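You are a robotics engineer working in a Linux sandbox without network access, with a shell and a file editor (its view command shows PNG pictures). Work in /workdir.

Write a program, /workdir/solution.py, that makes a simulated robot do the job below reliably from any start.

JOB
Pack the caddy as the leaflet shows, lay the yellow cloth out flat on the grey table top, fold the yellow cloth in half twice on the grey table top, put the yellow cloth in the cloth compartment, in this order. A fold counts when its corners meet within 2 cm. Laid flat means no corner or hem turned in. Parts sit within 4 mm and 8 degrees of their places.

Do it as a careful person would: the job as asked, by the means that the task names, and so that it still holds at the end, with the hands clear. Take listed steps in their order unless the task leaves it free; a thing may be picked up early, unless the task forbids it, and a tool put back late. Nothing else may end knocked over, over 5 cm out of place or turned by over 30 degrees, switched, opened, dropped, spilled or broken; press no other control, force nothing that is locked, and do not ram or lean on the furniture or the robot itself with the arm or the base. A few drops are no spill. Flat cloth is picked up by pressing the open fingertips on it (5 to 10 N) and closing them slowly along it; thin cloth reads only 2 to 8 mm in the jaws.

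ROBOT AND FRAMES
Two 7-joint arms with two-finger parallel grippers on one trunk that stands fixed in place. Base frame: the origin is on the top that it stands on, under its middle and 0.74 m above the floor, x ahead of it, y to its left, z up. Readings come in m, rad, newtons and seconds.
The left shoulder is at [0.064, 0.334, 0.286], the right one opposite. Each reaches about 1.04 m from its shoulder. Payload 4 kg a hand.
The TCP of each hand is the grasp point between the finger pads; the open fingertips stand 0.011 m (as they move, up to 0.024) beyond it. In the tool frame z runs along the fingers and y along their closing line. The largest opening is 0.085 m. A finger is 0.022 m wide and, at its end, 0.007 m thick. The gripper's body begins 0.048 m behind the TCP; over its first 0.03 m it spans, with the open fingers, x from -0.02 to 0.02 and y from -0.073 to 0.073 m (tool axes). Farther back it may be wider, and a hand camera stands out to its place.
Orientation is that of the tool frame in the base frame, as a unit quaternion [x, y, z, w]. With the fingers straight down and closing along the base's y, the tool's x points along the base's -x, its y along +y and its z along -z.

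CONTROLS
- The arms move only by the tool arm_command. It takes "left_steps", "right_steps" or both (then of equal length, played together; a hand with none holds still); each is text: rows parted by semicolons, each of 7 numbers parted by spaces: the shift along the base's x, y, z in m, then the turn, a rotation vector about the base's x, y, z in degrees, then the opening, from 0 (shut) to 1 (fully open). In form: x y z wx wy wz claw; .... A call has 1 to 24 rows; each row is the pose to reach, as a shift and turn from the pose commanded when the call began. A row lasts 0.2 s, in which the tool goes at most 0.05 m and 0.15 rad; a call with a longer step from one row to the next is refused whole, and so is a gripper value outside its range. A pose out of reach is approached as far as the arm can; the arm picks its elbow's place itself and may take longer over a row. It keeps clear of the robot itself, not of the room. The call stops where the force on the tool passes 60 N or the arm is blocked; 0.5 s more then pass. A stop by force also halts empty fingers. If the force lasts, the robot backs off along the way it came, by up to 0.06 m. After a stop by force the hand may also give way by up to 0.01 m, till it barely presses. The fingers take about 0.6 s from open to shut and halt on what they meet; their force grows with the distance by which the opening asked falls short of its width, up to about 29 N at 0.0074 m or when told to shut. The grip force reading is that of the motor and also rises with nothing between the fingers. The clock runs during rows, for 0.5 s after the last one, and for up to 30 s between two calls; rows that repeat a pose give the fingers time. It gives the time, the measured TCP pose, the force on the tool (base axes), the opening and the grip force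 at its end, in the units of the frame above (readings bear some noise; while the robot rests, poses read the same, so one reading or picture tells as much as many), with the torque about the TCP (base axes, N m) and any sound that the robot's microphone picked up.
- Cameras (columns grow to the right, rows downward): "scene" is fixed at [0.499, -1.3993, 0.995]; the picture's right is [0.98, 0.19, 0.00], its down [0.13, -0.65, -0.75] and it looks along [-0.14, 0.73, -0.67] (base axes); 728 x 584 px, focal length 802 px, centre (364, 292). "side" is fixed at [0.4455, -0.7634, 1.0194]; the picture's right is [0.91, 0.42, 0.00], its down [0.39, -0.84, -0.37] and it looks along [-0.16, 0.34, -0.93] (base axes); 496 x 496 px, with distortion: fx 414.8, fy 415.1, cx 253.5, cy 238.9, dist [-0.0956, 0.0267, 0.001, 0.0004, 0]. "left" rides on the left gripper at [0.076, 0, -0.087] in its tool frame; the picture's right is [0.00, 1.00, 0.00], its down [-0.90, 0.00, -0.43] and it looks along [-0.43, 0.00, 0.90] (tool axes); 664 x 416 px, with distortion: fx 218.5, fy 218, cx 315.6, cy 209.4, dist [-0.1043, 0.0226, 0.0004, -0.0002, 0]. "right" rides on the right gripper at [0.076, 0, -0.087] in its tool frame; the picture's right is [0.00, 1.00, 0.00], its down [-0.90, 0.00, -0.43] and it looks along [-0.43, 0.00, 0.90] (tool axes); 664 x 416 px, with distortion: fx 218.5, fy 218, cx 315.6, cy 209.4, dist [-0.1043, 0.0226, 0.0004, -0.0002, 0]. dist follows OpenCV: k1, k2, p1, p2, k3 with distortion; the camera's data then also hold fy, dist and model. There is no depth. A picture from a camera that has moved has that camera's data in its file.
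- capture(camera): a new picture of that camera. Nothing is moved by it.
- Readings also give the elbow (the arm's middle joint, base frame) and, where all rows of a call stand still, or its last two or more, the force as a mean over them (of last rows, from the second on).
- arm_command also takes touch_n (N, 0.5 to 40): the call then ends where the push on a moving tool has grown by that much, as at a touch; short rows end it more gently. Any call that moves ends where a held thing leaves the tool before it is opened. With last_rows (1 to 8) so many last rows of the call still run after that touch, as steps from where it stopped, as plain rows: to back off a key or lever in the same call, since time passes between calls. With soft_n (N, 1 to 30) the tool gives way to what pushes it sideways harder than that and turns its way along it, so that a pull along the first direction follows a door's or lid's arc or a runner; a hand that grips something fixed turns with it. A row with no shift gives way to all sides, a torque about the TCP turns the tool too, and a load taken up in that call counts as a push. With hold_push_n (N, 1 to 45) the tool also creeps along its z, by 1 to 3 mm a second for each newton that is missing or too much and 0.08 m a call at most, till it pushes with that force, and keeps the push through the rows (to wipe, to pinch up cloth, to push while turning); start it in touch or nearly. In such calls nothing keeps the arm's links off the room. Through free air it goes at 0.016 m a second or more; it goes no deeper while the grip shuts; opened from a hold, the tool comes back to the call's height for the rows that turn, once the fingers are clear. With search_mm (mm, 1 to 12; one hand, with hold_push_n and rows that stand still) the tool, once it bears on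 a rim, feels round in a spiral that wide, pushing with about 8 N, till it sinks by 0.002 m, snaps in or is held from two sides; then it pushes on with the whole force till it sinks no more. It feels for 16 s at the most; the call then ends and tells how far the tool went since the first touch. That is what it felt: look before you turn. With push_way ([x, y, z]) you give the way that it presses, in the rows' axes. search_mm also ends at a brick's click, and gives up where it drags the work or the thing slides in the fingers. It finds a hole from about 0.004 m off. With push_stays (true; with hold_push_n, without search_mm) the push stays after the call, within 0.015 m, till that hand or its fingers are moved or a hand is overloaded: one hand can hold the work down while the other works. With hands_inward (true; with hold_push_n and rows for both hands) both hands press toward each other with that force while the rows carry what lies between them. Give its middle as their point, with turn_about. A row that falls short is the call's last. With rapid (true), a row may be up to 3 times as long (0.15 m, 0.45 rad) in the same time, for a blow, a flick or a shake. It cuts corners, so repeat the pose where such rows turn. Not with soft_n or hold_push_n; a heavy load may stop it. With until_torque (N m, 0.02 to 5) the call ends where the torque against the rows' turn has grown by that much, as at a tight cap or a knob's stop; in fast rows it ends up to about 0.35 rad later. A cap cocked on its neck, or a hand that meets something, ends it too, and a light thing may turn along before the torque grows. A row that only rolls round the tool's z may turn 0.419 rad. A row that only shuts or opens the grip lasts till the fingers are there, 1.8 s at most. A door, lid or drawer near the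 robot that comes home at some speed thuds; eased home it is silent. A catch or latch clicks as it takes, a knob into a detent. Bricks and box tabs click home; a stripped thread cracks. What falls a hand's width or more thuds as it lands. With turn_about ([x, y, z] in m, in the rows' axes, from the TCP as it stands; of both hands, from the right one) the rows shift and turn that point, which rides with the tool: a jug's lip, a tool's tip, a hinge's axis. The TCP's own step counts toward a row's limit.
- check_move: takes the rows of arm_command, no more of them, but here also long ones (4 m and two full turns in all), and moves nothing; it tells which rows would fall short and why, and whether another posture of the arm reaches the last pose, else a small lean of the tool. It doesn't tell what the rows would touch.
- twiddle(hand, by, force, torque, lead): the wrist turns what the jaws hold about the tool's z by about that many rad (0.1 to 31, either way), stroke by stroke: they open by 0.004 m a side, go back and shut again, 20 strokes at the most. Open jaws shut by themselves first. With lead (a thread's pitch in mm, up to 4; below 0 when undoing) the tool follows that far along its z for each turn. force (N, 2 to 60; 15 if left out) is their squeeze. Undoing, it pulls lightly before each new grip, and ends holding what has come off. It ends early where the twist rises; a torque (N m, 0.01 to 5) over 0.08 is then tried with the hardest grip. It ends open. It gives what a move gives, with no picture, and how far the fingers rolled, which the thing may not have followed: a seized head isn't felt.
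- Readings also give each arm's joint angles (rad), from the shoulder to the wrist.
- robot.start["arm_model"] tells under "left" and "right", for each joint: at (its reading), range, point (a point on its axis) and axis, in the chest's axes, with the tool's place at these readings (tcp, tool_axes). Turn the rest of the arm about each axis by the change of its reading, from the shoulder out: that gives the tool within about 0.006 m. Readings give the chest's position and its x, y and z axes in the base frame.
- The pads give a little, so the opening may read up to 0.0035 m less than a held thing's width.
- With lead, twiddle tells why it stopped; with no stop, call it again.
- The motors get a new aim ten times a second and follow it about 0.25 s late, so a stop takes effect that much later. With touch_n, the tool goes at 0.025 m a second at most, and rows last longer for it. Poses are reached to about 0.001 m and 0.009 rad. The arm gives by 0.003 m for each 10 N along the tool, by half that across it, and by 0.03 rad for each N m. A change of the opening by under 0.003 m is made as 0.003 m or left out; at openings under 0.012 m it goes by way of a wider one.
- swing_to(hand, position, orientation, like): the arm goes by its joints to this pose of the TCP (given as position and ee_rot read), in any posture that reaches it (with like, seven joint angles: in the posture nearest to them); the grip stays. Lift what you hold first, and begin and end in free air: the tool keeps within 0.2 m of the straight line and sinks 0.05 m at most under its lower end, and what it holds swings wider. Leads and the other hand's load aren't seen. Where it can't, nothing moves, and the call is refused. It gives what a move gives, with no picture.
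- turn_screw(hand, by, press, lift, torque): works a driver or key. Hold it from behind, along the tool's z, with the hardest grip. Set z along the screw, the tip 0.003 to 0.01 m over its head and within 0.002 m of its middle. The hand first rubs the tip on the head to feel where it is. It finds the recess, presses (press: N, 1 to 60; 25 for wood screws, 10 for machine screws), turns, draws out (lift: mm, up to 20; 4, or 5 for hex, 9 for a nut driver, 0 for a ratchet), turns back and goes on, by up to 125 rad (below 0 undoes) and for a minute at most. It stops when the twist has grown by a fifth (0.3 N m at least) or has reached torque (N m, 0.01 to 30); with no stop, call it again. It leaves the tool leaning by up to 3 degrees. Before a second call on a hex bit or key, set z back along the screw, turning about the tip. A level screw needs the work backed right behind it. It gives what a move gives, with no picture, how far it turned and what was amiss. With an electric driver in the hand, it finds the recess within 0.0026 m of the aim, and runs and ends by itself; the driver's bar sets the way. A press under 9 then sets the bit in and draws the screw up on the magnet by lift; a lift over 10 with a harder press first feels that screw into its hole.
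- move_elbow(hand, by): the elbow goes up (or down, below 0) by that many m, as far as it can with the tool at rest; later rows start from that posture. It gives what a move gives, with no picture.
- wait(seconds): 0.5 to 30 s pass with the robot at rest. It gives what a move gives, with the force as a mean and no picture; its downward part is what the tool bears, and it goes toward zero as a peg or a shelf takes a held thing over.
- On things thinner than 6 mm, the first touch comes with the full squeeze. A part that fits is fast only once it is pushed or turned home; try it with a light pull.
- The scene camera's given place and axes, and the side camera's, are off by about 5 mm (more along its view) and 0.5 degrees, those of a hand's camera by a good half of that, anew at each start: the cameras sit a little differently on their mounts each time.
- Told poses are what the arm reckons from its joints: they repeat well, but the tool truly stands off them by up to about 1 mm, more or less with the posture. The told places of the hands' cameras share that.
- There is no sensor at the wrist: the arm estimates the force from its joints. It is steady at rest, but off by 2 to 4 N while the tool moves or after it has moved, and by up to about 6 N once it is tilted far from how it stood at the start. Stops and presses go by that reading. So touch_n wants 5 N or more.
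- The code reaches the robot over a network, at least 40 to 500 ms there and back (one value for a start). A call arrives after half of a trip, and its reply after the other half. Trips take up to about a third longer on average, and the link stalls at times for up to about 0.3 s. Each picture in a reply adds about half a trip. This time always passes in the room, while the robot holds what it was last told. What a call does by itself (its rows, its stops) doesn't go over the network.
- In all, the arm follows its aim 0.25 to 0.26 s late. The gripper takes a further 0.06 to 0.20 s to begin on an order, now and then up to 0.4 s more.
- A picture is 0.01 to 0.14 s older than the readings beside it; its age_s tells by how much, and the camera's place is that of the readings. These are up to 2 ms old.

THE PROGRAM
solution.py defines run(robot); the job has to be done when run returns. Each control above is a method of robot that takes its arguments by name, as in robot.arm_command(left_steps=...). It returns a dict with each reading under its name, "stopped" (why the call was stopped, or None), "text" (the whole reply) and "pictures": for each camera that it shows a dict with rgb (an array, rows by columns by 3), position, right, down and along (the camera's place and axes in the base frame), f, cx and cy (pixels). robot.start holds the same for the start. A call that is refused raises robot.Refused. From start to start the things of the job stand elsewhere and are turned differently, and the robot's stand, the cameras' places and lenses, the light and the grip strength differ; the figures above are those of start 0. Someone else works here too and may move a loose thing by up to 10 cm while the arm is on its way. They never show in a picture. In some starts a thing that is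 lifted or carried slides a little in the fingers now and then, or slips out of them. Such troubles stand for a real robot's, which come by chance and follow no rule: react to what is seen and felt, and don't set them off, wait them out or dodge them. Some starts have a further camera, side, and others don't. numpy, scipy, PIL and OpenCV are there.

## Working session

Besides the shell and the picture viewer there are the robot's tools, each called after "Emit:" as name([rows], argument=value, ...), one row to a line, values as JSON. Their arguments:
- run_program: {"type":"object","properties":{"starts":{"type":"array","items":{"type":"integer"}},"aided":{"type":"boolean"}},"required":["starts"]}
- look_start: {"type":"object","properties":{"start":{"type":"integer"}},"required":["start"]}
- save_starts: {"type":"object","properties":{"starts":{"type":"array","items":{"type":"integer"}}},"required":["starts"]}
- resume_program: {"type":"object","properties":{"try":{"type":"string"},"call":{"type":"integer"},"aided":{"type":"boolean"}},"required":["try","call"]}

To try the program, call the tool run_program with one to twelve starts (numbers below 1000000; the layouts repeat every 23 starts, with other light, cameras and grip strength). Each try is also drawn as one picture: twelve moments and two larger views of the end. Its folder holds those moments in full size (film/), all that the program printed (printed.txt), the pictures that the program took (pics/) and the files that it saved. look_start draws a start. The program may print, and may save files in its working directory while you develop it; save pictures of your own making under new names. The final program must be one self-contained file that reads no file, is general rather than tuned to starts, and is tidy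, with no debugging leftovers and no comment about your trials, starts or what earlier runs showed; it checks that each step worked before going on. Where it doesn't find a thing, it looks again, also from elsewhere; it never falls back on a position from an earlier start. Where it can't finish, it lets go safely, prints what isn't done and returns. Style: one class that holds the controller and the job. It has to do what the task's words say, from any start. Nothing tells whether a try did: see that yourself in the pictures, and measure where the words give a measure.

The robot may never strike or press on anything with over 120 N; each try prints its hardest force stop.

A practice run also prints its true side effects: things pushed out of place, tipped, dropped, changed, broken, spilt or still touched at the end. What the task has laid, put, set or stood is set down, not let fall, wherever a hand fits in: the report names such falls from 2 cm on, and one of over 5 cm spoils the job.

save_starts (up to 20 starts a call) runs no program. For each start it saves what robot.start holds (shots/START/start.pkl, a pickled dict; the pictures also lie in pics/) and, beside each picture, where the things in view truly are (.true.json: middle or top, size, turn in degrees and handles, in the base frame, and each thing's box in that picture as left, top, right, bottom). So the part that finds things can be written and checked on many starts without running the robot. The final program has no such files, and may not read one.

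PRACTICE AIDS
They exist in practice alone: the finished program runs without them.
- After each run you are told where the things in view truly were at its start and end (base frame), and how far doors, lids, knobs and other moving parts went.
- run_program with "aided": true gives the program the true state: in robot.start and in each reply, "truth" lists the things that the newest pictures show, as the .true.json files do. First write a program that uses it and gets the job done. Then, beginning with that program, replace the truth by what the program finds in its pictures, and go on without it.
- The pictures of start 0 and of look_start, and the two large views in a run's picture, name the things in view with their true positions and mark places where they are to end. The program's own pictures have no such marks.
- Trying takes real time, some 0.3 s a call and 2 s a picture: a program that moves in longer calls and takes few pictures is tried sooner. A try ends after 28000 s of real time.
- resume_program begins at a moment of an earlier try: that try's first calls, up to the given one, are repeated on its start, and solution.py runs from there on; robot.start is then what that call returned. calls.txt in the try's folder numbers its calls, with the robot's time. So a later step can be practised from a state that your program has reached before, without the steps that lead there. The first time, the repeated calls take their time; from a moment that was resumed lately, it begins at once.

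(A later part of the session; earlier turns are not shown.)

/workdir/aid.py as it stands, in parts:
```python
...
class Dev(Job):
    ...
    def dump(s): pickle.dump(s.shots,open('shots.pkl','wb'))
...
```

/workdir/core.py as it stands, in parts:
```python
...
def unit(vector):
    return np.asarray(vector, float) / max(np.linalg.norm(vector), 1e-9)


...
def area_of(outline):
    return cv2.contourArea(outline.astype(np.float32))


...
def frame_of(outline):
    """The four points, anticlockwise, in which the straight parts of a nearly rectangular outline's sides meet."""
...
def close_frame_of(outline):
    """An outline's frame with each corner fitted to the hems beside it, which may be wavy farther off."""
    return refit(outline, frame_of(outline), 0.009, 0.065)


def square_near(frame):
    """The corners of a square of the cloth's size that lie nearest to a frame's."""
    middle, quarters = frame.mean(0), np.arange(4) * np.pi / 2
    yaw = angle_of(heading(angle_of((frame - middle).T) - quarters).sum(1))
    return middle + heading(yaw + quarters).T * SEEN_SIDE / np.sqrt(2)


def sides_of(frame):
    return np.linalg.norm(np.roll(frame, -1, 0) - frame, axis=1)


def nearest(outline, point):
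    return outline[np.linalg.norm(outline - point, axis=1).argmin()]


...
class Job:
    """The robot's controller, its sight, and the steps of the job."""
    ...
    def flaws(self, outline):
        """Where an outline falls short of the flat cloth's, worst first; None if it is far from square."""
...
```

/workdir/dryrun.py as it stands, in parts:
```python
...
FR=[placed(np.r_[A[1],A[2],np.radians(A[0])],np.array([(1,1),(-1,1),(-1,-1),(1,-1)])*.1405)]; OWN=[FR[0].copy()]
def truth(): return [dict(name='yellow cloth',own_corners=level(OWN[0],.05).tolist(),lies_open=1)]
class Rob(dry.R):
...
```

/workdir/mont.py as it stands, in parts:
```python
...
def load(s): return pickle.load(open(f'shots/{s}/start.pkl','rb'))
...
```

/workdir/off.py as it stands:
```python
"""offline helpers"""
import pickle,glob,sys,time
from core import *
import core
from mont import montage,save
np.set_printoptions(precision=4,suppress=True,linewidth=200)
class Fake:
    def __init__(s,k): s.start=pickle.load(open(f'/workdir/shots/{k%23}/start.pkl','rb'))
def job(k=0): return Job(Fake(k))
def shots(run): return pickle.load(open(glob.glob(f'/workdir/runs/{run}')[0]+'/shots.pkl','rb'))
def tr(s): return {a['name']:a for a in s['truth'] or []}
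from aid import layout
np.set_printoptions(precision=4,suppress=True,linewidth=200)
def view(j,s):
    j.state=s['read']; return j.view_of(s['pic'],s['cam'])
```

```bash
cd /workdir && cat > t41.py <<'E'
"""corner measures against truth on near-flat and twice-folded sightings"""
import glob,pickle,sys
from core import *
J=Job.__new__(Job); R=[]; Q=[]
for p in sorted(glob.glob('runs/0[78][0189]_start*/shots.pkl')):
    if p[5:8] not in('078','079','080','081'): continue
    for s in pickle.load(open(p,'rb')):
        o=s.get('outline'); t=[t for t in s['truth'] or [] if t['name']=='yellow cloth']
        if o is None or not t: continue
        C=np.array(t[0]['own_corners']); a=area_of(o)/.285**2
        if a>.93 and J.flaws(o) and J.flaws(o)[0].depth<.016:
            fr=close_frame_of(o); sq=square_near(frame_of(o))
            for k in range(4):
                c=C[np.linalg.norm(C[:,:2]-fr[k],axis=1).argmin()]; w=unit(fr[k]-fr.mean(0)); q=sq[np.linalg.norm(sq-fr[k],axis=1).argmin()]
                R.append((-cv2.pointPolygonTest(o.astype(np.float32),tuple(q),True),np.linalg.norm(nearest(o,fr[k])-fr[k]),(q-c[:2])@w+.003,(fr[k]-c[:2])@w,c[2]))
        mx=np.linalg.norm(C[:,None,:2]-C[:,:2],axis=2).max()
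        if .22<a<.31 and mx<.06 and area_of(o)>.8*area_of(frame_of(o)):
            fr=frame_of(o); k=np.linalg.norm(fr-C[:,:2].mean(0),axis=1).argmin(); fr=np.roll(fr,-k,0); cf=close_frame_of(o); cf=np.roll(cf,-np.linalg.norm(cf-fr[0],axis=1).argmin(),0)
            d=[np.linalg.norm(nearest(o,c)-c) for c in fr]; hull=cv2.convexHull(o.astype(np.float32)); dent=max(cv2.pointPolygonTest(hull,tuple(map(float,x)),True) for x in o)
            Q.append((mx,p[5:16].replace('_start','/')+s['tag'],np.round(1000*sides_of(fr)),np.round(1000*sides_of(cf)),np.round(1000*np.array(d)),round(1000*dent,1),round(a*400),C[:,2].min()>.005))
R=np.array(R)*1000; pickle.dump(R,open('/tmp/R.pkl','wb'))
for name,col in(('square',0),('close',1)):
    print(name)
    for lo in range(0,16,1):
        m=(R[:,col]>=lo)&(R[:,col]<lo+1) if lo else R[:,col]<1
        if m.any(): print(lo,m.sum(),'inward',np.percentile(R[m,3],[10,50,90]).round(),'n>14:',(R[m,3]>14).sum(),'z',np.percentile(R[m,4],[50,90]).round())
for q in sorted(Q,key=lambda q:q[0]): print(round(q[0]*1000),*q[1:])
E
python3 t41.py
```

```text
square
0 69 inward [-2.  2.  5.] n>14: 0 z [ 3. 10.]
1 46 inward [-2.  1.  3.] n>14: 0 z [2. 7.]
2 44 inward [-0.  2.  4.] n>14: 0 z [2. 5.]
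3 46 inward [-0.  1.  6.] n>14: 0 z [1. 8.]
4 44 inward [-0.  2.  4.] n>14: 0 z [1. 9.]
5 60 inward [-1.  1.  5.] n>14: 1 z [1. 7.]
6 37 inward [-1.  1.  8.] n>14: 1 z [ 1. 10.]
7 37 inward [-1.  2.  7.] n>14: 1 z [ 1. 10.]
8 29 inward [ 0.  3. 11.] n>14: 2 z [ 2. 15.]
9 26 inward [-1.  1. 10.] n>14: 2 z [1. 8.]
10 30 inward [-2.  4. 19.] n>14: 4 z [ 1. 12.]
11 12 inward [ 0.  4. 22.] n>14: 4 z [ 1. 12.]
12 22 inward [-0.  8. 20.] n>14: 7 z [ 4. 15.]
13 12 inward [-1. 13. 21.] n>14: 6 z [1. 7.]
14 12 inward [ 2. 18. 22.] n>14: 8 z [ 1. 14.]
15 6 inward [18. 20. 23.] n>14: 6 z [1. 1.]
close
0 21 inward [-3.  0.  2.] n>14: 0 z [ 4. 11.]
1 43 inward [-3. -1.  2.] n>14: 0 z [3. 8.]
2 102 inward [-2.  1.  3.] n>14: 1 z [1. 9.]
3 111 inward [-1.  1.  4.] n>14: 0 z [1. 7.]
4 109 inward [0. 2. 5.] n>14: 2 z [ 1. 11.]
5 63 inward [1. 3. 8.] n>14: 1 z [ 1. 12.]
6 24 inward [ 1.  4. 10.] n>14: 0 z [ 1. 14.]
7 14 inward [ 6.  6. 13.] n>14: 1 z [ 2. 16.]
8 6 inward [ 8.  9. 16.] n>14: 1 z [ 6. 13.]
9 4 inward [12. 17. 18.] n>14: 3 z [ 6. 11.]
10 5 inward [17. 19. 21.] n>14: 5 z [1. 9.]
11 8 inward [19. 20. 22.] n>14: 8 z [1. 9.]
12 11 inward [13. 20. 21.] n>14: 9 z [ 1. 13.]
13 7 inward [17. 20. 22.] n>14: 7 z [6. 8.]
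14 2 inward [22. 23. 23.] n>14: 2 z [4. 7.]
15 1 inward [26. 26. 26.] n>14: 1 z [1. 1.]
10 079/66S19 [146. 147. 148. 134.] [148. 150. 146. 138.] [1. 6. 7. 5.] 5.5 101 True
10 079/66S20 [146. 147. 147. 133.] [148. 151. 145. 138.] [1. 5. 7. 5.] 5.9 101 True
14 079/67S16 [157. 142. 134. 146.] [154. 142. 133. 144.] [ 9.  7. 11.  3.] 2.2 102 False
15 079/67S17 [135. 148. 146. 137.] [132. 142. 136. 137.] [ 2.  7. 16.  6.] 8.7 97 True
15 079/67S18 [134. 148. 147. 137.] [133. 142. 138. 137.] [ 2.  7. 16.  6.] 9.2 97 True
16 080/78S10 [124. 162. 154. 121.] [123. 154. 154. 113.] [ 1.  7. 11.  2.] 8.0 94 True
16 080/78S11 [123. 160. 154. 120.] [123. 154. 153. 114.] [ 0.  7. 11.  1.] 8.1 93 True
17 079/66S18 [150. 138. 144. 148.] [149. 143. 141. 150.] [ 8.  3.  3. 10.] 4.0 103 False
17 079/66S11 [140. 156. 151. 132.] [134. 149. 150. 128.] [ 3. 19.  5.  7.] 12.8 101 True
17 079/66S12 [141. 156. 151. 132.] [136. 150. 149. 129.] [ 2. 19.  5.  6.] 13.2 102 True
18 080/85S13 [146. 146. 146. 145.] [146. 147. 147. 145.] [6. 2. 3. 2.] 2.2 104 False
22 081/95S19 [142. 143. 145. 147.] [143. 143. 148. 146.] [3. 2. 3. 3.] 2.6 102 False
22 079/66S10 [155. 147. 142. 146.] [155. 148. 142. 143.] [14. 12.  2.  3.] 4.8 105 False
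23 081/95S20 [143. 144. 145. 144.] [144. 144. 148. 144.] [1. 2. 3. 3.] 2.2 102 False
23 081/95S21 [144. 144. 145. 140.] [149. 144. 150. 142.] [2. 4. 5. 2.] 5.2 101 True
23 081/95S22 [144. 144. 144. 140.] [150. 145. 149. 142.] [1. 4. 4. 2.] 5.4 101 True
24 080/85S14 [118. 154. 151. 116.] [115. 150. 146. 108.] [14.  7. 11.  6.] 20.2 90 True
24 080/85S15 [118. 155. 152. 116.] [115. 151. 147. 109.] [14.  7. 11.  5.] 19.9 90 True
25 080/82S14 [129. 150. 153. 132.] [131. 150. 150. 133.] [6. 4. 7. 4.] 11.1 98 True
25 080/82S15 [130. 150. 153. 132.] [132. 150. 150. 133.] [6. 4. 7. 4.] 10.9 98 True
25 080/78S9 [142. 144. 146. 147.] [141. 145. 148. 145.] [9. 7. 5. 4.] 3.1 102 False
26 079/70S6 [154. 154. 148. 150.] [146. 150. 142. 148.] [11.  6. 13.  4.] 3.5 111 False
26 079/70S7 [154. 153. 148. 150.] [147. 150. 142. 148.] [11.  6. 13.  4.] 3.5 111 False
26 081/97S22 [144. 144. 144. 142.] [143. 145. 143. 143.] [3. 3. 3. 4.] 1.5 101 False
27 081/97S21 [147. 144. 145. 143.] [147. 145. 144. 144.] [3. 3. 3. 3.] 1.8 103 False
28 081/89S12 [150. 139. 141. 143.] [151. 138. 142. 143.] [ 5.  8. 10.  3.] 3.9 99 False
28 081/89S13 [150. 139. 141. 143.] [151. 137. 141. 143.] [ 5.  7. 10.  3.] 3.6 99 False
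29 080/82S13 [145. 145. 146. 144.] [148. 147. 146. 145.] [3. 2. 3. 2.] 1.6 104 False
29 080/76S16 [150. 145. 147. 148.] [149. 146. 150. 149.] [11.  1.  2.  7.] 5.1 106 False
29 080/76S17 [150. 145. 147. 148.] [148. 146. 149. 150.] [11.  1.  2.  6.] 5.4 106 False
30 080/74S10 [145. 149. 148. 159.] [141. 149. 146. 157.] [14.  4.  4.  4.] 3.2 109 False
30 080/74S11 [145. 149. 148. 159.] [141. 150. 146. 158.] [14.  4.  4.  3.] 3.1 109 False
32 081/89S27 [156. 144. 144. 143.] [152. 145. 140. 137.] [12.  4.  3.  3.] 3.8 105 False
32 081/89S28 [156. 144. 143. 143.] [152. 145. 139. 137.] [12.  4.  3.  2.] 4.1 105 False
35 080/84S15 [145. 147. 152. 143.] [144. 147. 149. 138.] [ 6.  5.  4. 10.] 3.1 105 False
36 080/84S13 [152. 145. 150. 147.] [151. 145. 147. 140.] [12.  5.  5.  9.] 3.5 107 False
36 080/84S14 [152. 144. 150. 147.] [150. 144. 147. 139.] [12.  4.  5.  8.] 3.2 107 False
37 079/63S18 [167. 145. 146. 150.] [162. 143. 145. 144.] [24.  3.  5.  9.] 6.3 110 False
37 079/63S19 [166. 144. 146. 150.] [162. 142. 146. 144.] [24.  3.  5.  8.] 6.9 110 False
37 079/68S23 [142. 144. 148. 152.] [141. 141. 146. 147.] [ 3.  2.  5. 14.] 2.8 104 False
39 079/62S16 [163. 151. 147. 147.] [153. 149. 143. 140.] [22.  5.  6.  5.] 8.6 110 False
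39 079/62S17 [162. 150. 147. 147.] [153. 148. 143. 141.] [22.  4.  6.  5.] 8.6 110 False
39 079/62S20 [136. 147. 177. 167.] [128. 135. 169. 164.] [ 7. 11. 20. 58.] 12.9 101 False
40 081/87S26 [150. 140. 150. 147.] [151. 138. 151. 135.] [8. 6. 7. 4.] 4.9 104 False
40 080/77S19 [152. 131. 131. 131.] [145. 132. 119. 129.] [8. 9. 1. 5.] 8.6 90 False
40 080/77S20 [152. 130. 130. 131.] [144. 131. 119. 129.] [7. 9. 2. 5.] 7.6 90 False
40 080/80S13 [151. 135. 148. 182.] [151. 132. 137. 172.] [11.  2.  8. 38.] 12.2 108 False
40 080/80S14 [150. 136. 148. 181.] [151. 131. 138. 173.] [11.  2.  8. 38.] 12.2 108 False
43 080/77S21 [156. 135. 131. 130.] [147. 135. 124. 130.] [ 4. 12.  1.  4.] 8.0 93 False
46 079/62S19 [139. 143. 148. 135.] [144. 143. 141. 133.] [7. 8. 5. 7.] 10.7 97 False
48 079/67S19 [154. 129. 144. 168.] [155. 118. 137. 164.] [45.  7. 10. 14.] 5.5 96 False
48 079/69S18 [157. 150. 137. 142.] [152. 145. 138. 131.] [14. 12.  4.  3.] 3.8 103 False
48 079/69S19 [157. 150. 137. 142.] [153. 144. 138. 131.] [14. 12.  4.  3.] 3.7 103 False
51 080/83S16 [176. 141. 146. 164.] [174. 143. 143. 157.] [37.  4.  1.  7.] 11.3 114 False
51 080/83S17 [176. 141. 146. 164.] [174. 144. 143. 157.] [37.  4.  1.  7.] 11.2 114 False
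56 079/62S18 [135. 154. 148. 141.] [130. 151. 144. 141.] [6. 5. 6. 8.] 4.3 102 False
```

```bash
cd /workdir && python3 t30.py 8 210 081/96:S1,S2,S3,S4,S5,S6,S7,S8,S9,S10,S11,S12,S13,S14,S15,S16 081/86:S2,S3,S4,S5,S6,S7,S8,S9; cat ca.py fake.py | head -60
```

```text
"""corner feature analysis"""
from off import *
def states(runs):
    J=job()
    for rr in sorted(sum([glob.glob(f'runs/{r}') for r in runs],[])):
        prev=None
        for i,s in enumerate(pickle.load(open(rr+'/shots.pkl','rb'))):
            if 'outline' not in s or 'yellow cloth' not in tr(s): continue
            C=np.array(tr(s)['yellow cloth']['own_corners'])
            if prev is not None and np.abs(C-prev).max()<.004: continue
            prev=C; J.mount['right']=s['mount']; yield rr[5:8]+'/'+rr[14:]+f':{i}',J,view(J,s),s,C
def feats(J,v,o,k):
    sp=np.arange(-.06,.0601,.001); G=np.dstack(np.meshgrid(sp,sp))+k.point
    V=np.log(J.sample(v,v['rgb'].astype(np.float32)[...,:2].sum(2),level(G,.002))+5)
    m=np.zeros(V.shape,np.uint8); cv2.fillPoly(m,[np.round((o-k.point+.06)*1000).astype(np.int32)],1)
    din=ndimage.distance_transform_edt(m); dout=ndimage.distance_transform_edt(1-m); r=np.linalg.norm(G-k.point,axis=2)
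    ins=(din>3.5); S=ndimage.gaussian_filter(V*ins,2)/np.maximum(ndimage.gaussian_filter(ins*1.,2),1e-3); gr=np.hypot(*np.gradient(S))
    a=ins&(r<.035); b=ins&(r<.055)
    near=(dout>3)&(dout<7)&(r<.03); far=(dout>18)&(dout<28)&(r<.05)
    # sharpness of the tip: distance from the tip to where its two edges' lines meet
    i=np.linalg.norm(o-k.point,axis=1).argmin(); L=[]
    for w in(1,-1):
        P=o[(i+w*np.arange(4,18))%len(o)]; c=P.mean(0); d=np.linalg.svd(P-c)[2][0]; L.append((c,d,np.std((P-c)@across(d))))
    t=np.linalg.lstsq(np.c_[L[0][1],-L[1][1]],L[1][0]-L[0][0],rcond=None)[0]; gap=np.linalg.norm(L[0][0]+t[0]*L[0][1]-k.point)
    return dict(off=abs(k.angle-np.pi/2),acute=max(np.pi/2-k.angle,0),minl=min(k.lengths.min(),.12),maxl=min(k.lengths.max(),.2),g35=np.log(gr[a].mean()+1e-3) if a.any() else -4,g55=np.log(gr[b].mean()+1e-3),shadow=np.median(V[far])-np.median(V[near]),gap=min(gap,.015),wob=L[0][2]+L[1][2],far=np.linalg.norm(k.point-middle_of(o)))
if __name__=='__main__':
    X=[];Y=[];A=[];names=[]
    for name,J,v,s,C in states(sys.argv[1:]):
        o=s['outline']
        for k in corners_of(o):
            f=feats(J,v,o,k); X.append(list(f.values())); Y.append(np.linalg.norm(C[:,:2]-k.point,axis=1).min()<.012); A.append(area_of(o)/.285**2); names.append(name)
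    X=np.array(X);Y=np.array(Y);A=np.array(A); print(len(Y),Y.mean())
    def auc(x,y): return (x[y][:,None]>x[~y]).mean()
    for lo,hi in((0,.4),(.4,1.1)):
        m=(A>lo)&(A<=hi); print('area',lo,hi,m.sum(),Y[m].mean(),{n:round(auc(X[m,i],Y[m]),2) for i,n in enumerate(f)})
    Z=(X-X.mean(0))/X.std(0); w=optimize.minimize(lambda w:np.logaddexp(0,-(2*Y-1)*(Z@w[1:]+w[0])).sum()+.5*w[1:]@w[1:],np.zeros(len(f)+1)).x
    print({n:(round(a,2),round(a/b,1)) for n,a,b in zip(f,w[1:],X.std(0))},auc(Z@w[1:],Y),auc((Z@w[1:])[A<.4],Y[A<.4])); print('mean true',X[Y].mean(0),'\nfalse',X[~Y].mean(0))
    sc=Z@w[1:]+w[0]; names=np.array(names)
    print('top-1 right',np.mean([Y[names==n][sc[names==n].argmax()] for n in set(names[A<.4])]))
"""dry run of see_cloth / planning on a stored picture"""
from off import *
from aid import true_room
def outline_of(j,s,spot):
    v=view(j,s); j.rise=lambda *a:1; j.travel=lambda *a:1; j.views_round=lambda *a:iter([v]); j.cloth=np.array([spot]); return j.see_cloth()
if __name__=='__main__':
    j=job(1); true_room(j,layout(1)); S=shots('031_start1'); o=outline_of(j,S[-1],(.28,.02)); print(area_of(o),middle_of(o))
    for k in corners_of(o): print(k)
    K=corners_of(o); t=time.time(); p=j.plan_hang(K[0],middle_of(o)); print(time.time()-t,p['margin'],p['place'],p['forward'])
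    sq=evenly(np.array([(.1,-.14),(.385,-.14),(.385,.145),(.1,.145)]),.002); K=corners_of(sq); print([k.point for k in K]); t=time.time()
    p=j.plan_edge((K[0],K[-1]),middle_of(sq)); print(time.time()-t,p and (p['margin'],p['place'],p['forward']))
    tri=evenly(np.array([(.2,-.2),(.28,0),(.2,.2),(.15,0)]),.002); K=corners_of(tri); print([k.point for k in K]); t=time.time()
    p=j.plan_diagonal((K[0],K[-1]),middle_of(tri)); print(time.time()-t,p and (p['margin'],p['place'],p['forward']))
```

View /workdir/v/a.png

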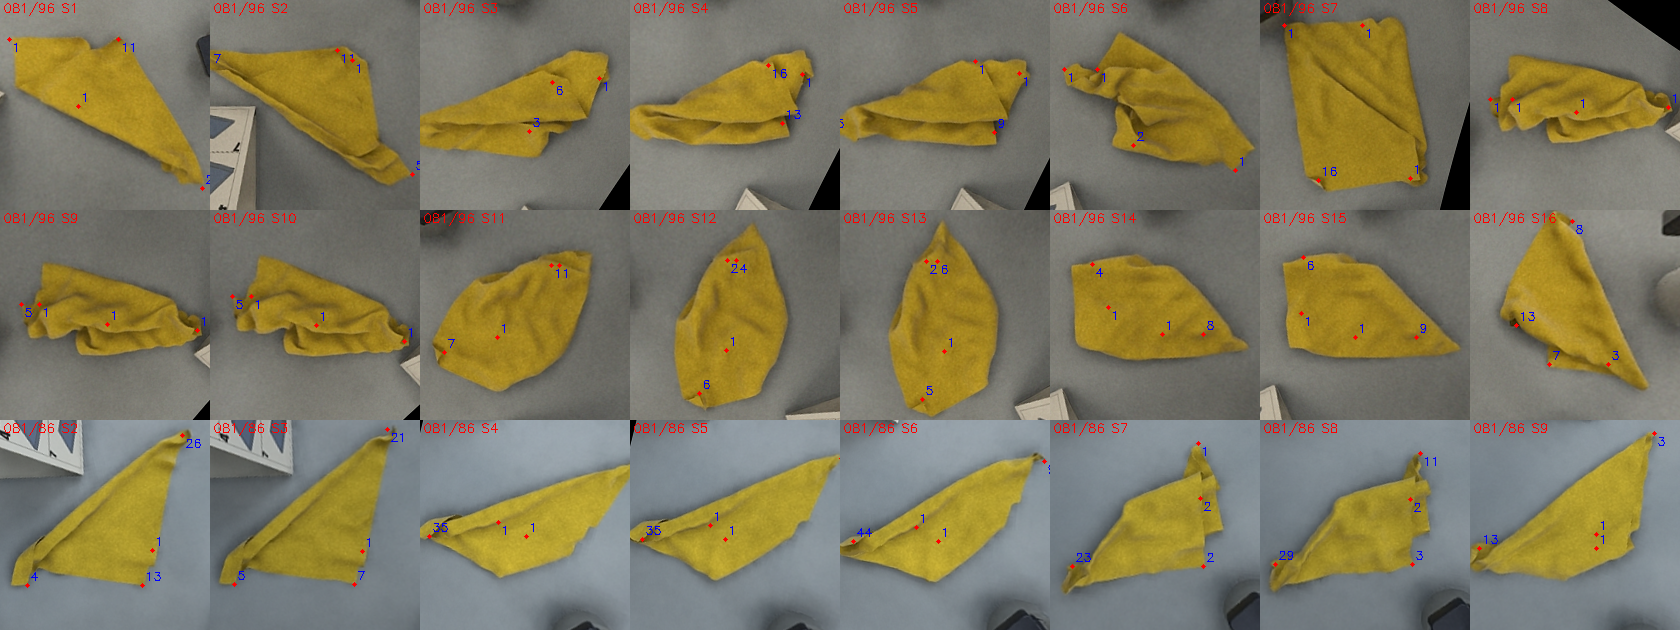

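```bash
cd /workdir; wc -l src/*; cat src/h_flat.py
```

```text
   113 src/a_head.py
   193 src/b_geom.py
   313 src/c_control.py
   106 src/d_sight.py
   154 src/e_room.py
   358 src/f_pack.py
   188 src/f_parts.py
   260 src/g_cloth.py
   258 src/h_flat.py
   257 src/i_fold.py
     4 src/z_tail.py
  2204 total

    # ---- Laying the cloth flat ----

    def tip_grip(self, corner, opening=0.04):
        """A grip across a corner of any shape. The smaller the opening, the fewer layers it takes."""
        inward = heading(angle_of(corner.edges[0]) + corner.angle / 2)
        return Grip(corner.point + 0.022 * inward, across(inward), opening, np.zeros(2))

    def corner_grip(self, corner, other):
        """A grip on a corner that, where it can, pleats the edge toward another corner and turns nothing in."""
        which = np.argmax(corner.edges @ (other.point - corner.point))
        edge = corner.edges[which]
        if abs(corner.angle - np.pi / 2) > 0.4 or edge @ unit(other.point - corner.point) < 0.9:
            return self.tip_grip(corner)
        inward = across(edge) * (1 - 2 * which)
        return Grip(corner.point + 0.025 * edge + 0.012 * inward, edge, 0.036, 0.018 * edge)

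    def hanging_shape(self, span):
        """The outline that the cloth is laid down in from grips so far apart, with the room each point needs."""
        if span == 0:
            return np.array([(0, 0, 0.06), (0.07, 0.2, 0.01), (-0.07, 0.2, 0.01), (0.07, 0.3, 0.01),
                             (-0.07, 0.3, 0.01), (0, 0.39, 0.06)])
        if span > 0.31:
            return np.array([(0.2, 0, 0.05), (-0.2, 0, 0.05), (0, 0, 0.01), (0.1, 0.1, 0.01),
                             (-0.1, 0.1, 0.01), (0, 0.2, 0.06)])
        return np.array([(side * CLOTH_SIDE / 4, back * (CLOTH_SIDE - 0.01) / 4, 0.05 if abs(side) == 2 and back % 4 == 0 else 0.01)
                         for side in range(-2, 3) for back in range(5)])

    def plan_airing(self, corners, centre, thin, turn_over=False):
        """A plan to lift the cloth by one corner or two and to lay it down again, or None."""
        if len(corners) == 1:
            grip = self.tip_grip(corners[0], 0.029 if thin else 0.04)
            outward = across(grip.closing)
            return self.plan_lay([grip], grip.point - 0.1 * outward, outward, self.hanging_shape(0), 0.34, [0])
        grips = [self.corner_grip(*pair) for pair in (corners, corners[::-1])]
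        line = grips[1].point - grips[0].point
        side = across(unit(line))
        aside = (centre - grips[0].point) @ side
        shape = self.hanging_shape(np.linalg.norm(line))
        ways = [(centre, np.sign(aside) * (side if turn_over else -side))]
        if abs(aside) < 0.04:
            ways = [(centre - aside * side, way) for way in (side, -side)]
        plans = [self.plan_lay(grips, *way, shape, shape[:, 1].max() - 0.05, DRAGS,
                               ending=DOUBLED_BACK if turn_over else LAID_OUT) for way in ways]
        return max(filter(None, plans), key=lambda plan: plan["worth"], default=None)

    def stretch(self, plan):
        """Draw the hands apart till the cloth between them is taut, and plan anew how to lay it down."""
        poses = {hand: self.pose(hand) for hand in HANDS}
        line = (tip_of(poses["left"]) - tip_of(poses["right"]))[:2]
        ways = {hand: np.r_[sign * unit(line), np.zeros(5)] for hand, sign in zip(HANDS, (1, -1))}
        steps = np.arange(0.002, max(0.38 - np.linalg.norm(line), 0.006) / 2, 0.002)
        paths = {hand: poses[hand] + np.outer(steps, ways[hand]) for hand in HANDS}
        count = max(np.r_[np.minimum(*(self.slack(hand, paths[hand]) for hand in HANDS)) > 0, False].argmin(), 1)
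        self.play({hand: path[:count] for hand, path in paths.items()}, touch_n=6)
        self.move({hand: self.pose(hand) - 0.004 * ways[hand] for hand in HANDS})
        tips = np.array([tip_of(self.pose(hand)) for hand in HANDS])
        slides = [placed(np.r_[0, 0, plan["turned"]], plan["grips"][hand].slide) for hand in HANDS]
        grips = [Grip(tip[:2] - slide, -across(heading(self.pose(hand)[3])), 0.0, slide)
                 for hand, tip, slide in zip(HANDS, tips, slides)]
        forward = across(unit(line)) * np.sign(across(line) @ plan["forward"])
        shape = self.hanging_shape(np.linalg.norm(tips[0] - tips[1]))
        return self.plan_lay(grips, tips[:, :2].mean(0), forward, shape, shape[:, 1].max() - 0.05, DRAGS,
                             tips[:, 2].mean(), plan["ending"]) or plan

    def air(self, plan):
        """Lift the cloth, stretch it if both hands hold it, and lay it down. Gives the direction in which it was drawn."""
        if not self.lift(plan):
            return plan["forward"]
        if len(plan["paths"]) == 2 and self.grips_hold(HANDS):
            taut = self.stretch(plan)
            if taut is not plan and not self.follow(taut, slice(1, -6), 0.03):
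                self.let_go(HANDS, 0.04)
                return plan["forward"]
            plan = taut
        self.released = np.array([tip_of(path[-1])[:2] for path in plan["paths"].values()])
        self.lay(plan)
        return plan["forward"]

    def rate_corner(self, view, outline, corner):
        """The log of the chance that a corner of the outline is one of the cloth's own, lying alone.

        Such a corner is smooth, stands out from the heap and casts no shadow on the table.
        """
        span = np.arange(-0.06, 0.0601, 0.001)
        offsets = np.dstack(np.meshgrid(span, span))
        reach = np.linalg.norm(offsets, axis=2)
        light = np.log(self.sample(view, view["rgb"][..., :2].sum(2, np.float32), level(corner.point + offsets, 0.002)) + 5)
        cloth = cv2.fillPoly(np.zeros(reach.shape, np.uint8), [np.int32(1000 * (outline - corner.point) + 60.5)], 1)
        inside, outside = ndimage.distance_transform_edt(cloth) > 3.5, ndimage.distance_transform_edt(1 - cloth)
        rim, table = (outside > 3) & (outside < 7) & (reach < 0.03), (outside > 18) & (outside < 28) & (reach < 0.05)
        shadow = np.median(light[table]) - np.median(light[rim])
        smooth = ndimage.gaussian_filter(light * inside, 2) / (ndimage.gaussian_filter(inside * 1.0, 2) + 1e-6)
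        rough = np.log(np.hypot(*np.gradient(smooth))[inside & (reach < 0.05)].mean() + 0.001) + 4.4
        odds = (0.6 - 13 * np.clip(shadow, 0, 0.3) - 1.6 * rough + 3 * np.clip(np.pi / 2 - corner.angle, -0.3, 0.3)
                + 12 * (min(np.linalg.norm(corner.point - middle_of(outline)), 0.18) - 0.13) + 10 * (min(*corner.lengths, 0.1) - 0.03))
        return -np.logaddexp(0, -np.nan_to_num(odds, nan=-3)) - 0.1 * rough

    def beside(self, outline, corner, way):
        """A spot on the outline a little way from a corner, as a corner to grip."""
        index = np.linalg.norm(outline - corner.point, axis=1).argmin() + 30 * way
        behind, point, ahead = outline[(index + np.array([-10, 0, 10])) % len(outline)]
        edges = np.array([unit(ahead - point), unit(behind - point)])
        return Corner(point, edges, np.zeros(2), (angle_of(edges[1]) - angle_of(edges[0])) % (2 * np.pi))

    def choices(self, view, outline, stalls):
        """The corners to lift the cloth by, one or two at a time, with the most promising first.

        The more airings in a row have brought no gain, the more other corners than the last are preferred.
        """
        share = area_of(outline) / CLOTH_SIDE ** 2
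        stuck = share < 0.86 and stalls % (3 if share < 0.6 else 6) == (2 if share < 0.6 else 5)
        rated = [(self.rate_corner(view, outline, corner), corner) for corner in corners_of(outline)]
        options = [(rate + (4 if stuck else -1 - (len(self.released) == 1) - 20 * max(share - 0.45, 0)), [corner])
                   for rate, corner in rated]
        for (rate, corner), (other_rate, other) in itertools.combinations(sorted(rated, key=lambda item: -item[0]), 2):
            line = other.point - corner.point
            length = np.linalg.norm(line)
            worth = rate + other_rate
            again = [np.linalg.norm(self.released - end.point, axis=1).min(initial=1) < 0.06 for end in (corner, other)]
            worth -= (0.15 + 0.6 * min(stalls, 2)) * sum(again)
            worth -= (1.5 if share < 0.6 else 0.6) * (all(again) and len(self.released) == 2)
            if length > 0.32:
                options += [(worth - 0.7 - 20 * max(share - 0.5, 0), [corner, self.beside(outline, other, way)]) for way in (1, -1)]
            elif length > 0.12:
                sides = (outline - corner.point) @ across(unit(line))
                bulge = min(sides.max(), -sides.min())
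                options.append((worth + 1.5 * np.exp(-((length - CLOTH_SIDE) / 0.035) ** 2 - (bulge / 0.03) ** 2), [corner, other]))
        options.sort(key=lambda option: self.dice.normal(0, 0.1 + 0.1 * min(stalls, 4)) - option[0])
        return [option[1] for option in options]

    def flaws(self, outline):
        """Where an outline falls short of the flat cloth's, worst first; None if it is far from square."""
        if area_of(outline) < 0.86 * CLOTH_SIDE ** 2 or sides_of(frame_of(outline)).min() < 0.245:
            return None
        square, loop = square_near(frame_of(outline)), outline.astype(np.float32)
        flaws = []
        for corner, after in zip(square, np.roll(square, -1, 0)):
            for spots, way in (([corner], unit(corner - square.mean(0))),
                               (corner + np.outer(np.linspace(0.25, 0.75, 9), after - corner), unit(across(corner - after)))):
                depths = [-cv2.pointPolygonTest(loop, tuple(spot), True) for spot in spots]
                flaws.append(Flaw(max(depths), spots[np.argmax(depths)], way))
        return sorted(flaws, key=lambda flaw: -flaw.depth)

    def smooth_out(self, flaws, tried):
        """Spread the cloth toward the worst flaw that is still worth a try. Tells whether there was one."""
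        for flaw in flaws:
            before = [earlier.depth for earlier in tried if earlier.way @ flaw.way > 0.9]
            spent = before and (len(before) > 2 or flaw.depth < FLAT_WITHIN or flaw.depth > before[-1] - 0.002)
            if flaw.depth < 0.007 or len(tried) > 6 or spent and flaw.depth > 0.013:
                break
            plan = not spent and self.plan_spread(flaw.spot - flaw.way * min(2 * flaw.depth + 0.022, 0.075), flaw.way)
            if plan:
                tried.append(flaw)
                self.spread(*plan)
                return True
        return False

    def pull_taut(self, outline, pulled):
        """Press on the two corners that lie too near each other and draw them apart. Tells whether there were any."""
        frame = frame_of(outline)
        spots = np.array([nearest(outline, corner) + 0.026 * unit(frame.mean(0) - corner) for corner in frame])
        lines = [Flaw(SEEN_SIDE * (np.sqrt(2) if b - a == 2 else 1) - np.linalg.norm(frame[b] - frame[a]),
                      spots[[a, b]], unit(frame[b] - frame[a])) for a, b in itertools.combinations(range(4), 2)]
        for line in sorted(lines, key=lambda line: -line.depth):
            before = [earlier.depth for earlier in pulled if abs(earlier.way @ line.way) > 0.9
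                      and np.linalg.norm((earlier.spot - line.spot).mean(0)) < 0.06]
            if line.depth < 0.007 or len(pulled) > 4 or before and line.depth > before[-1] - 0.004:
                continue
            pull = min(line.depth, 0.07) / 2 + (0.001 if np.linalg.norm(line.spot[1] - line.spot[0]) > CLOTH_SIDE else 0.004)
            tips = [level(spot + np.outer(np.linspace(0, sign * pull, 5), line.way), 0) for spot, sign in zip(line.spot, (-1, 1))]
            _, margin, paths = max((self.plan_hands(
                dict(zip(hands, tips)), dict.fromkeys(HANDS, np.full(5, angle_of(line.way) + turn)), dict.fromkeys(HANDS, 0),
                steady=True) for hands in (HANDS, HANDS[::-1]) for turn in (0, np.pi / 2)), key=lambda plan: plan[0])
            if margin > 0 and self.come_down({hand: path[0] for hand, path in paths.items()}, 5):
                self.play({hand: path - path[0] + self.pose(hand) for hand, path in paths.items()}, hold_push_n=5)
                pulled.append(line)
                return True
        return False

    def may_be_pleated(self, outline, before):
        """Whether an outline has four sides, lacks little more than a pleat takes, and has grown from the area before."""
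        area = area_of(outline)
        return area > max(0.66 * CLOTH_SIDE ** 2, 1.025 * before, 0.92 * area_of(frame_of(outline)))

    def corner_flaws(self, outline):
        """The corners of an outline's frame, each with how far the outline falls short of it."""
        frame = frame_of(outline)
        return [Flaw(np.linalg.norm(nearest(outline, corner) - corner), corner,
                     unit(unit(corner - frame[index - 1]) + unit(corner - frame[index - 3])))
                for index, corner in enumerate(frame)]

    def plan_airing_by(self, outline, ends, turn_over=False):
        """A plan to air the cloth by two corners of its frame, or None."""
        corners = [Corner(end.spot - end.way * min(end.depth, 0.01), heading(angle_of(-end.way) + np.pi / 4 * np.array([-1, 1])).T,
                          np.zeros(2), np.pi / 2) for end in ends]
        return self.plan_airing(corners, middle_of(outline), True, turn_over)

    def free_corner(self, outline):
        """If a corner is tucked under, turn its side of the cloth over, wipe the flap open and air the cloth by that side.

        Tells whether there was such a corner.
        """
        ends = self.corner_flaws(outline)
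        worst = np.argmax([end.depth for end in ends])
        sides = [[ends[worst - 2], ends[(worst + step) % 4]] for step in (1, -1)]
        plans = (self.plan_airing_by(outline, side, True) for side in sorted(sides, key=lambda side: side[1].depth))
        plan = ends[worst].depth > 0.01 and next(filter(None, plans), None)
        if not plan:
            return False
        forward, tried = self.air(plan), []
        while True:
            outline, _ = self.see_cloth()
            if not 0.5 < area_of(outline) / CLOTH_SIDE ** 2 < 0.85:
                return True
            ends = sorted(self.corner_flaws(outline), key=lambda end: end.spot @ forward)[:2]
            ends.sort(key=lambda end: -end.depth)
            if not self.smooth_out(ends, tried):
                break
        plan = self.plan_airing_by(outline, ends)
        if plan:
            self.air(plan)
        return True

    def flatten(self):
        """Air and smooth the cloth till it lies flat. Gives its outline."""
        tried, pulled, slid, before, area, stalls, idle = [], [], False, 0, 0, 0, 0
        for count in range(90):
            outline, view = self.see_cloth()
            flaws = self.flaws(outline)
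            if flaws:
                frame = frame_of(outline)
                if flaws[0].depth > 0.007 and self.room_for(frame) < 0.03 and not slid:
                    slid = True
                    self.slide(frame, climb(lambda shift: min(self.room_for(moved(frame, shift)), 0.05) - 0.1 * np.linalg.norm(
                        shift * (1, 1, 0.15)), np.zeros(3), (0.02, 0.02, 0.1), 2)[0])
                    continue
                whole = max(end.depth for end in self.corner_flaws(outline)) < 0.014
                if whole and self.pull_taut(outline, pulled) or self.smooth_out(flaws, tried):
                    continue
                if flaws[0].depth < FLAT_WITHIN + 0.0002 * max(count - 30, 0):
                    return outline
                if tried and self.free_corner(outline):
                    tried, pulled, slid = [], [], False
                    continue
            elif stalls and self.may_be_pleated(outline, before) and self.pull_taut(outline, pulled):
                before = area_of(outline)
                continue
            stalls = 0 if area_of(outline) > area + 0.04 * CLOTH_SIDE ** 2 else stalls + 1
            tried, pulled, slid, before, area = [], [], False, 0, area_of(outline)
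            plans = (self.plan_airing(corners, middle_of(outline), stalls > 0) for corners in self.choices(view, outline, stalls))
            plan = next(filter(None, plans), None)
            idle = 0 if plan else idle + 1
            if idle == 3:
                break
            if plan:
                self.air(plan)
        raise Unfinished("the cloth could not be laid flat")
```

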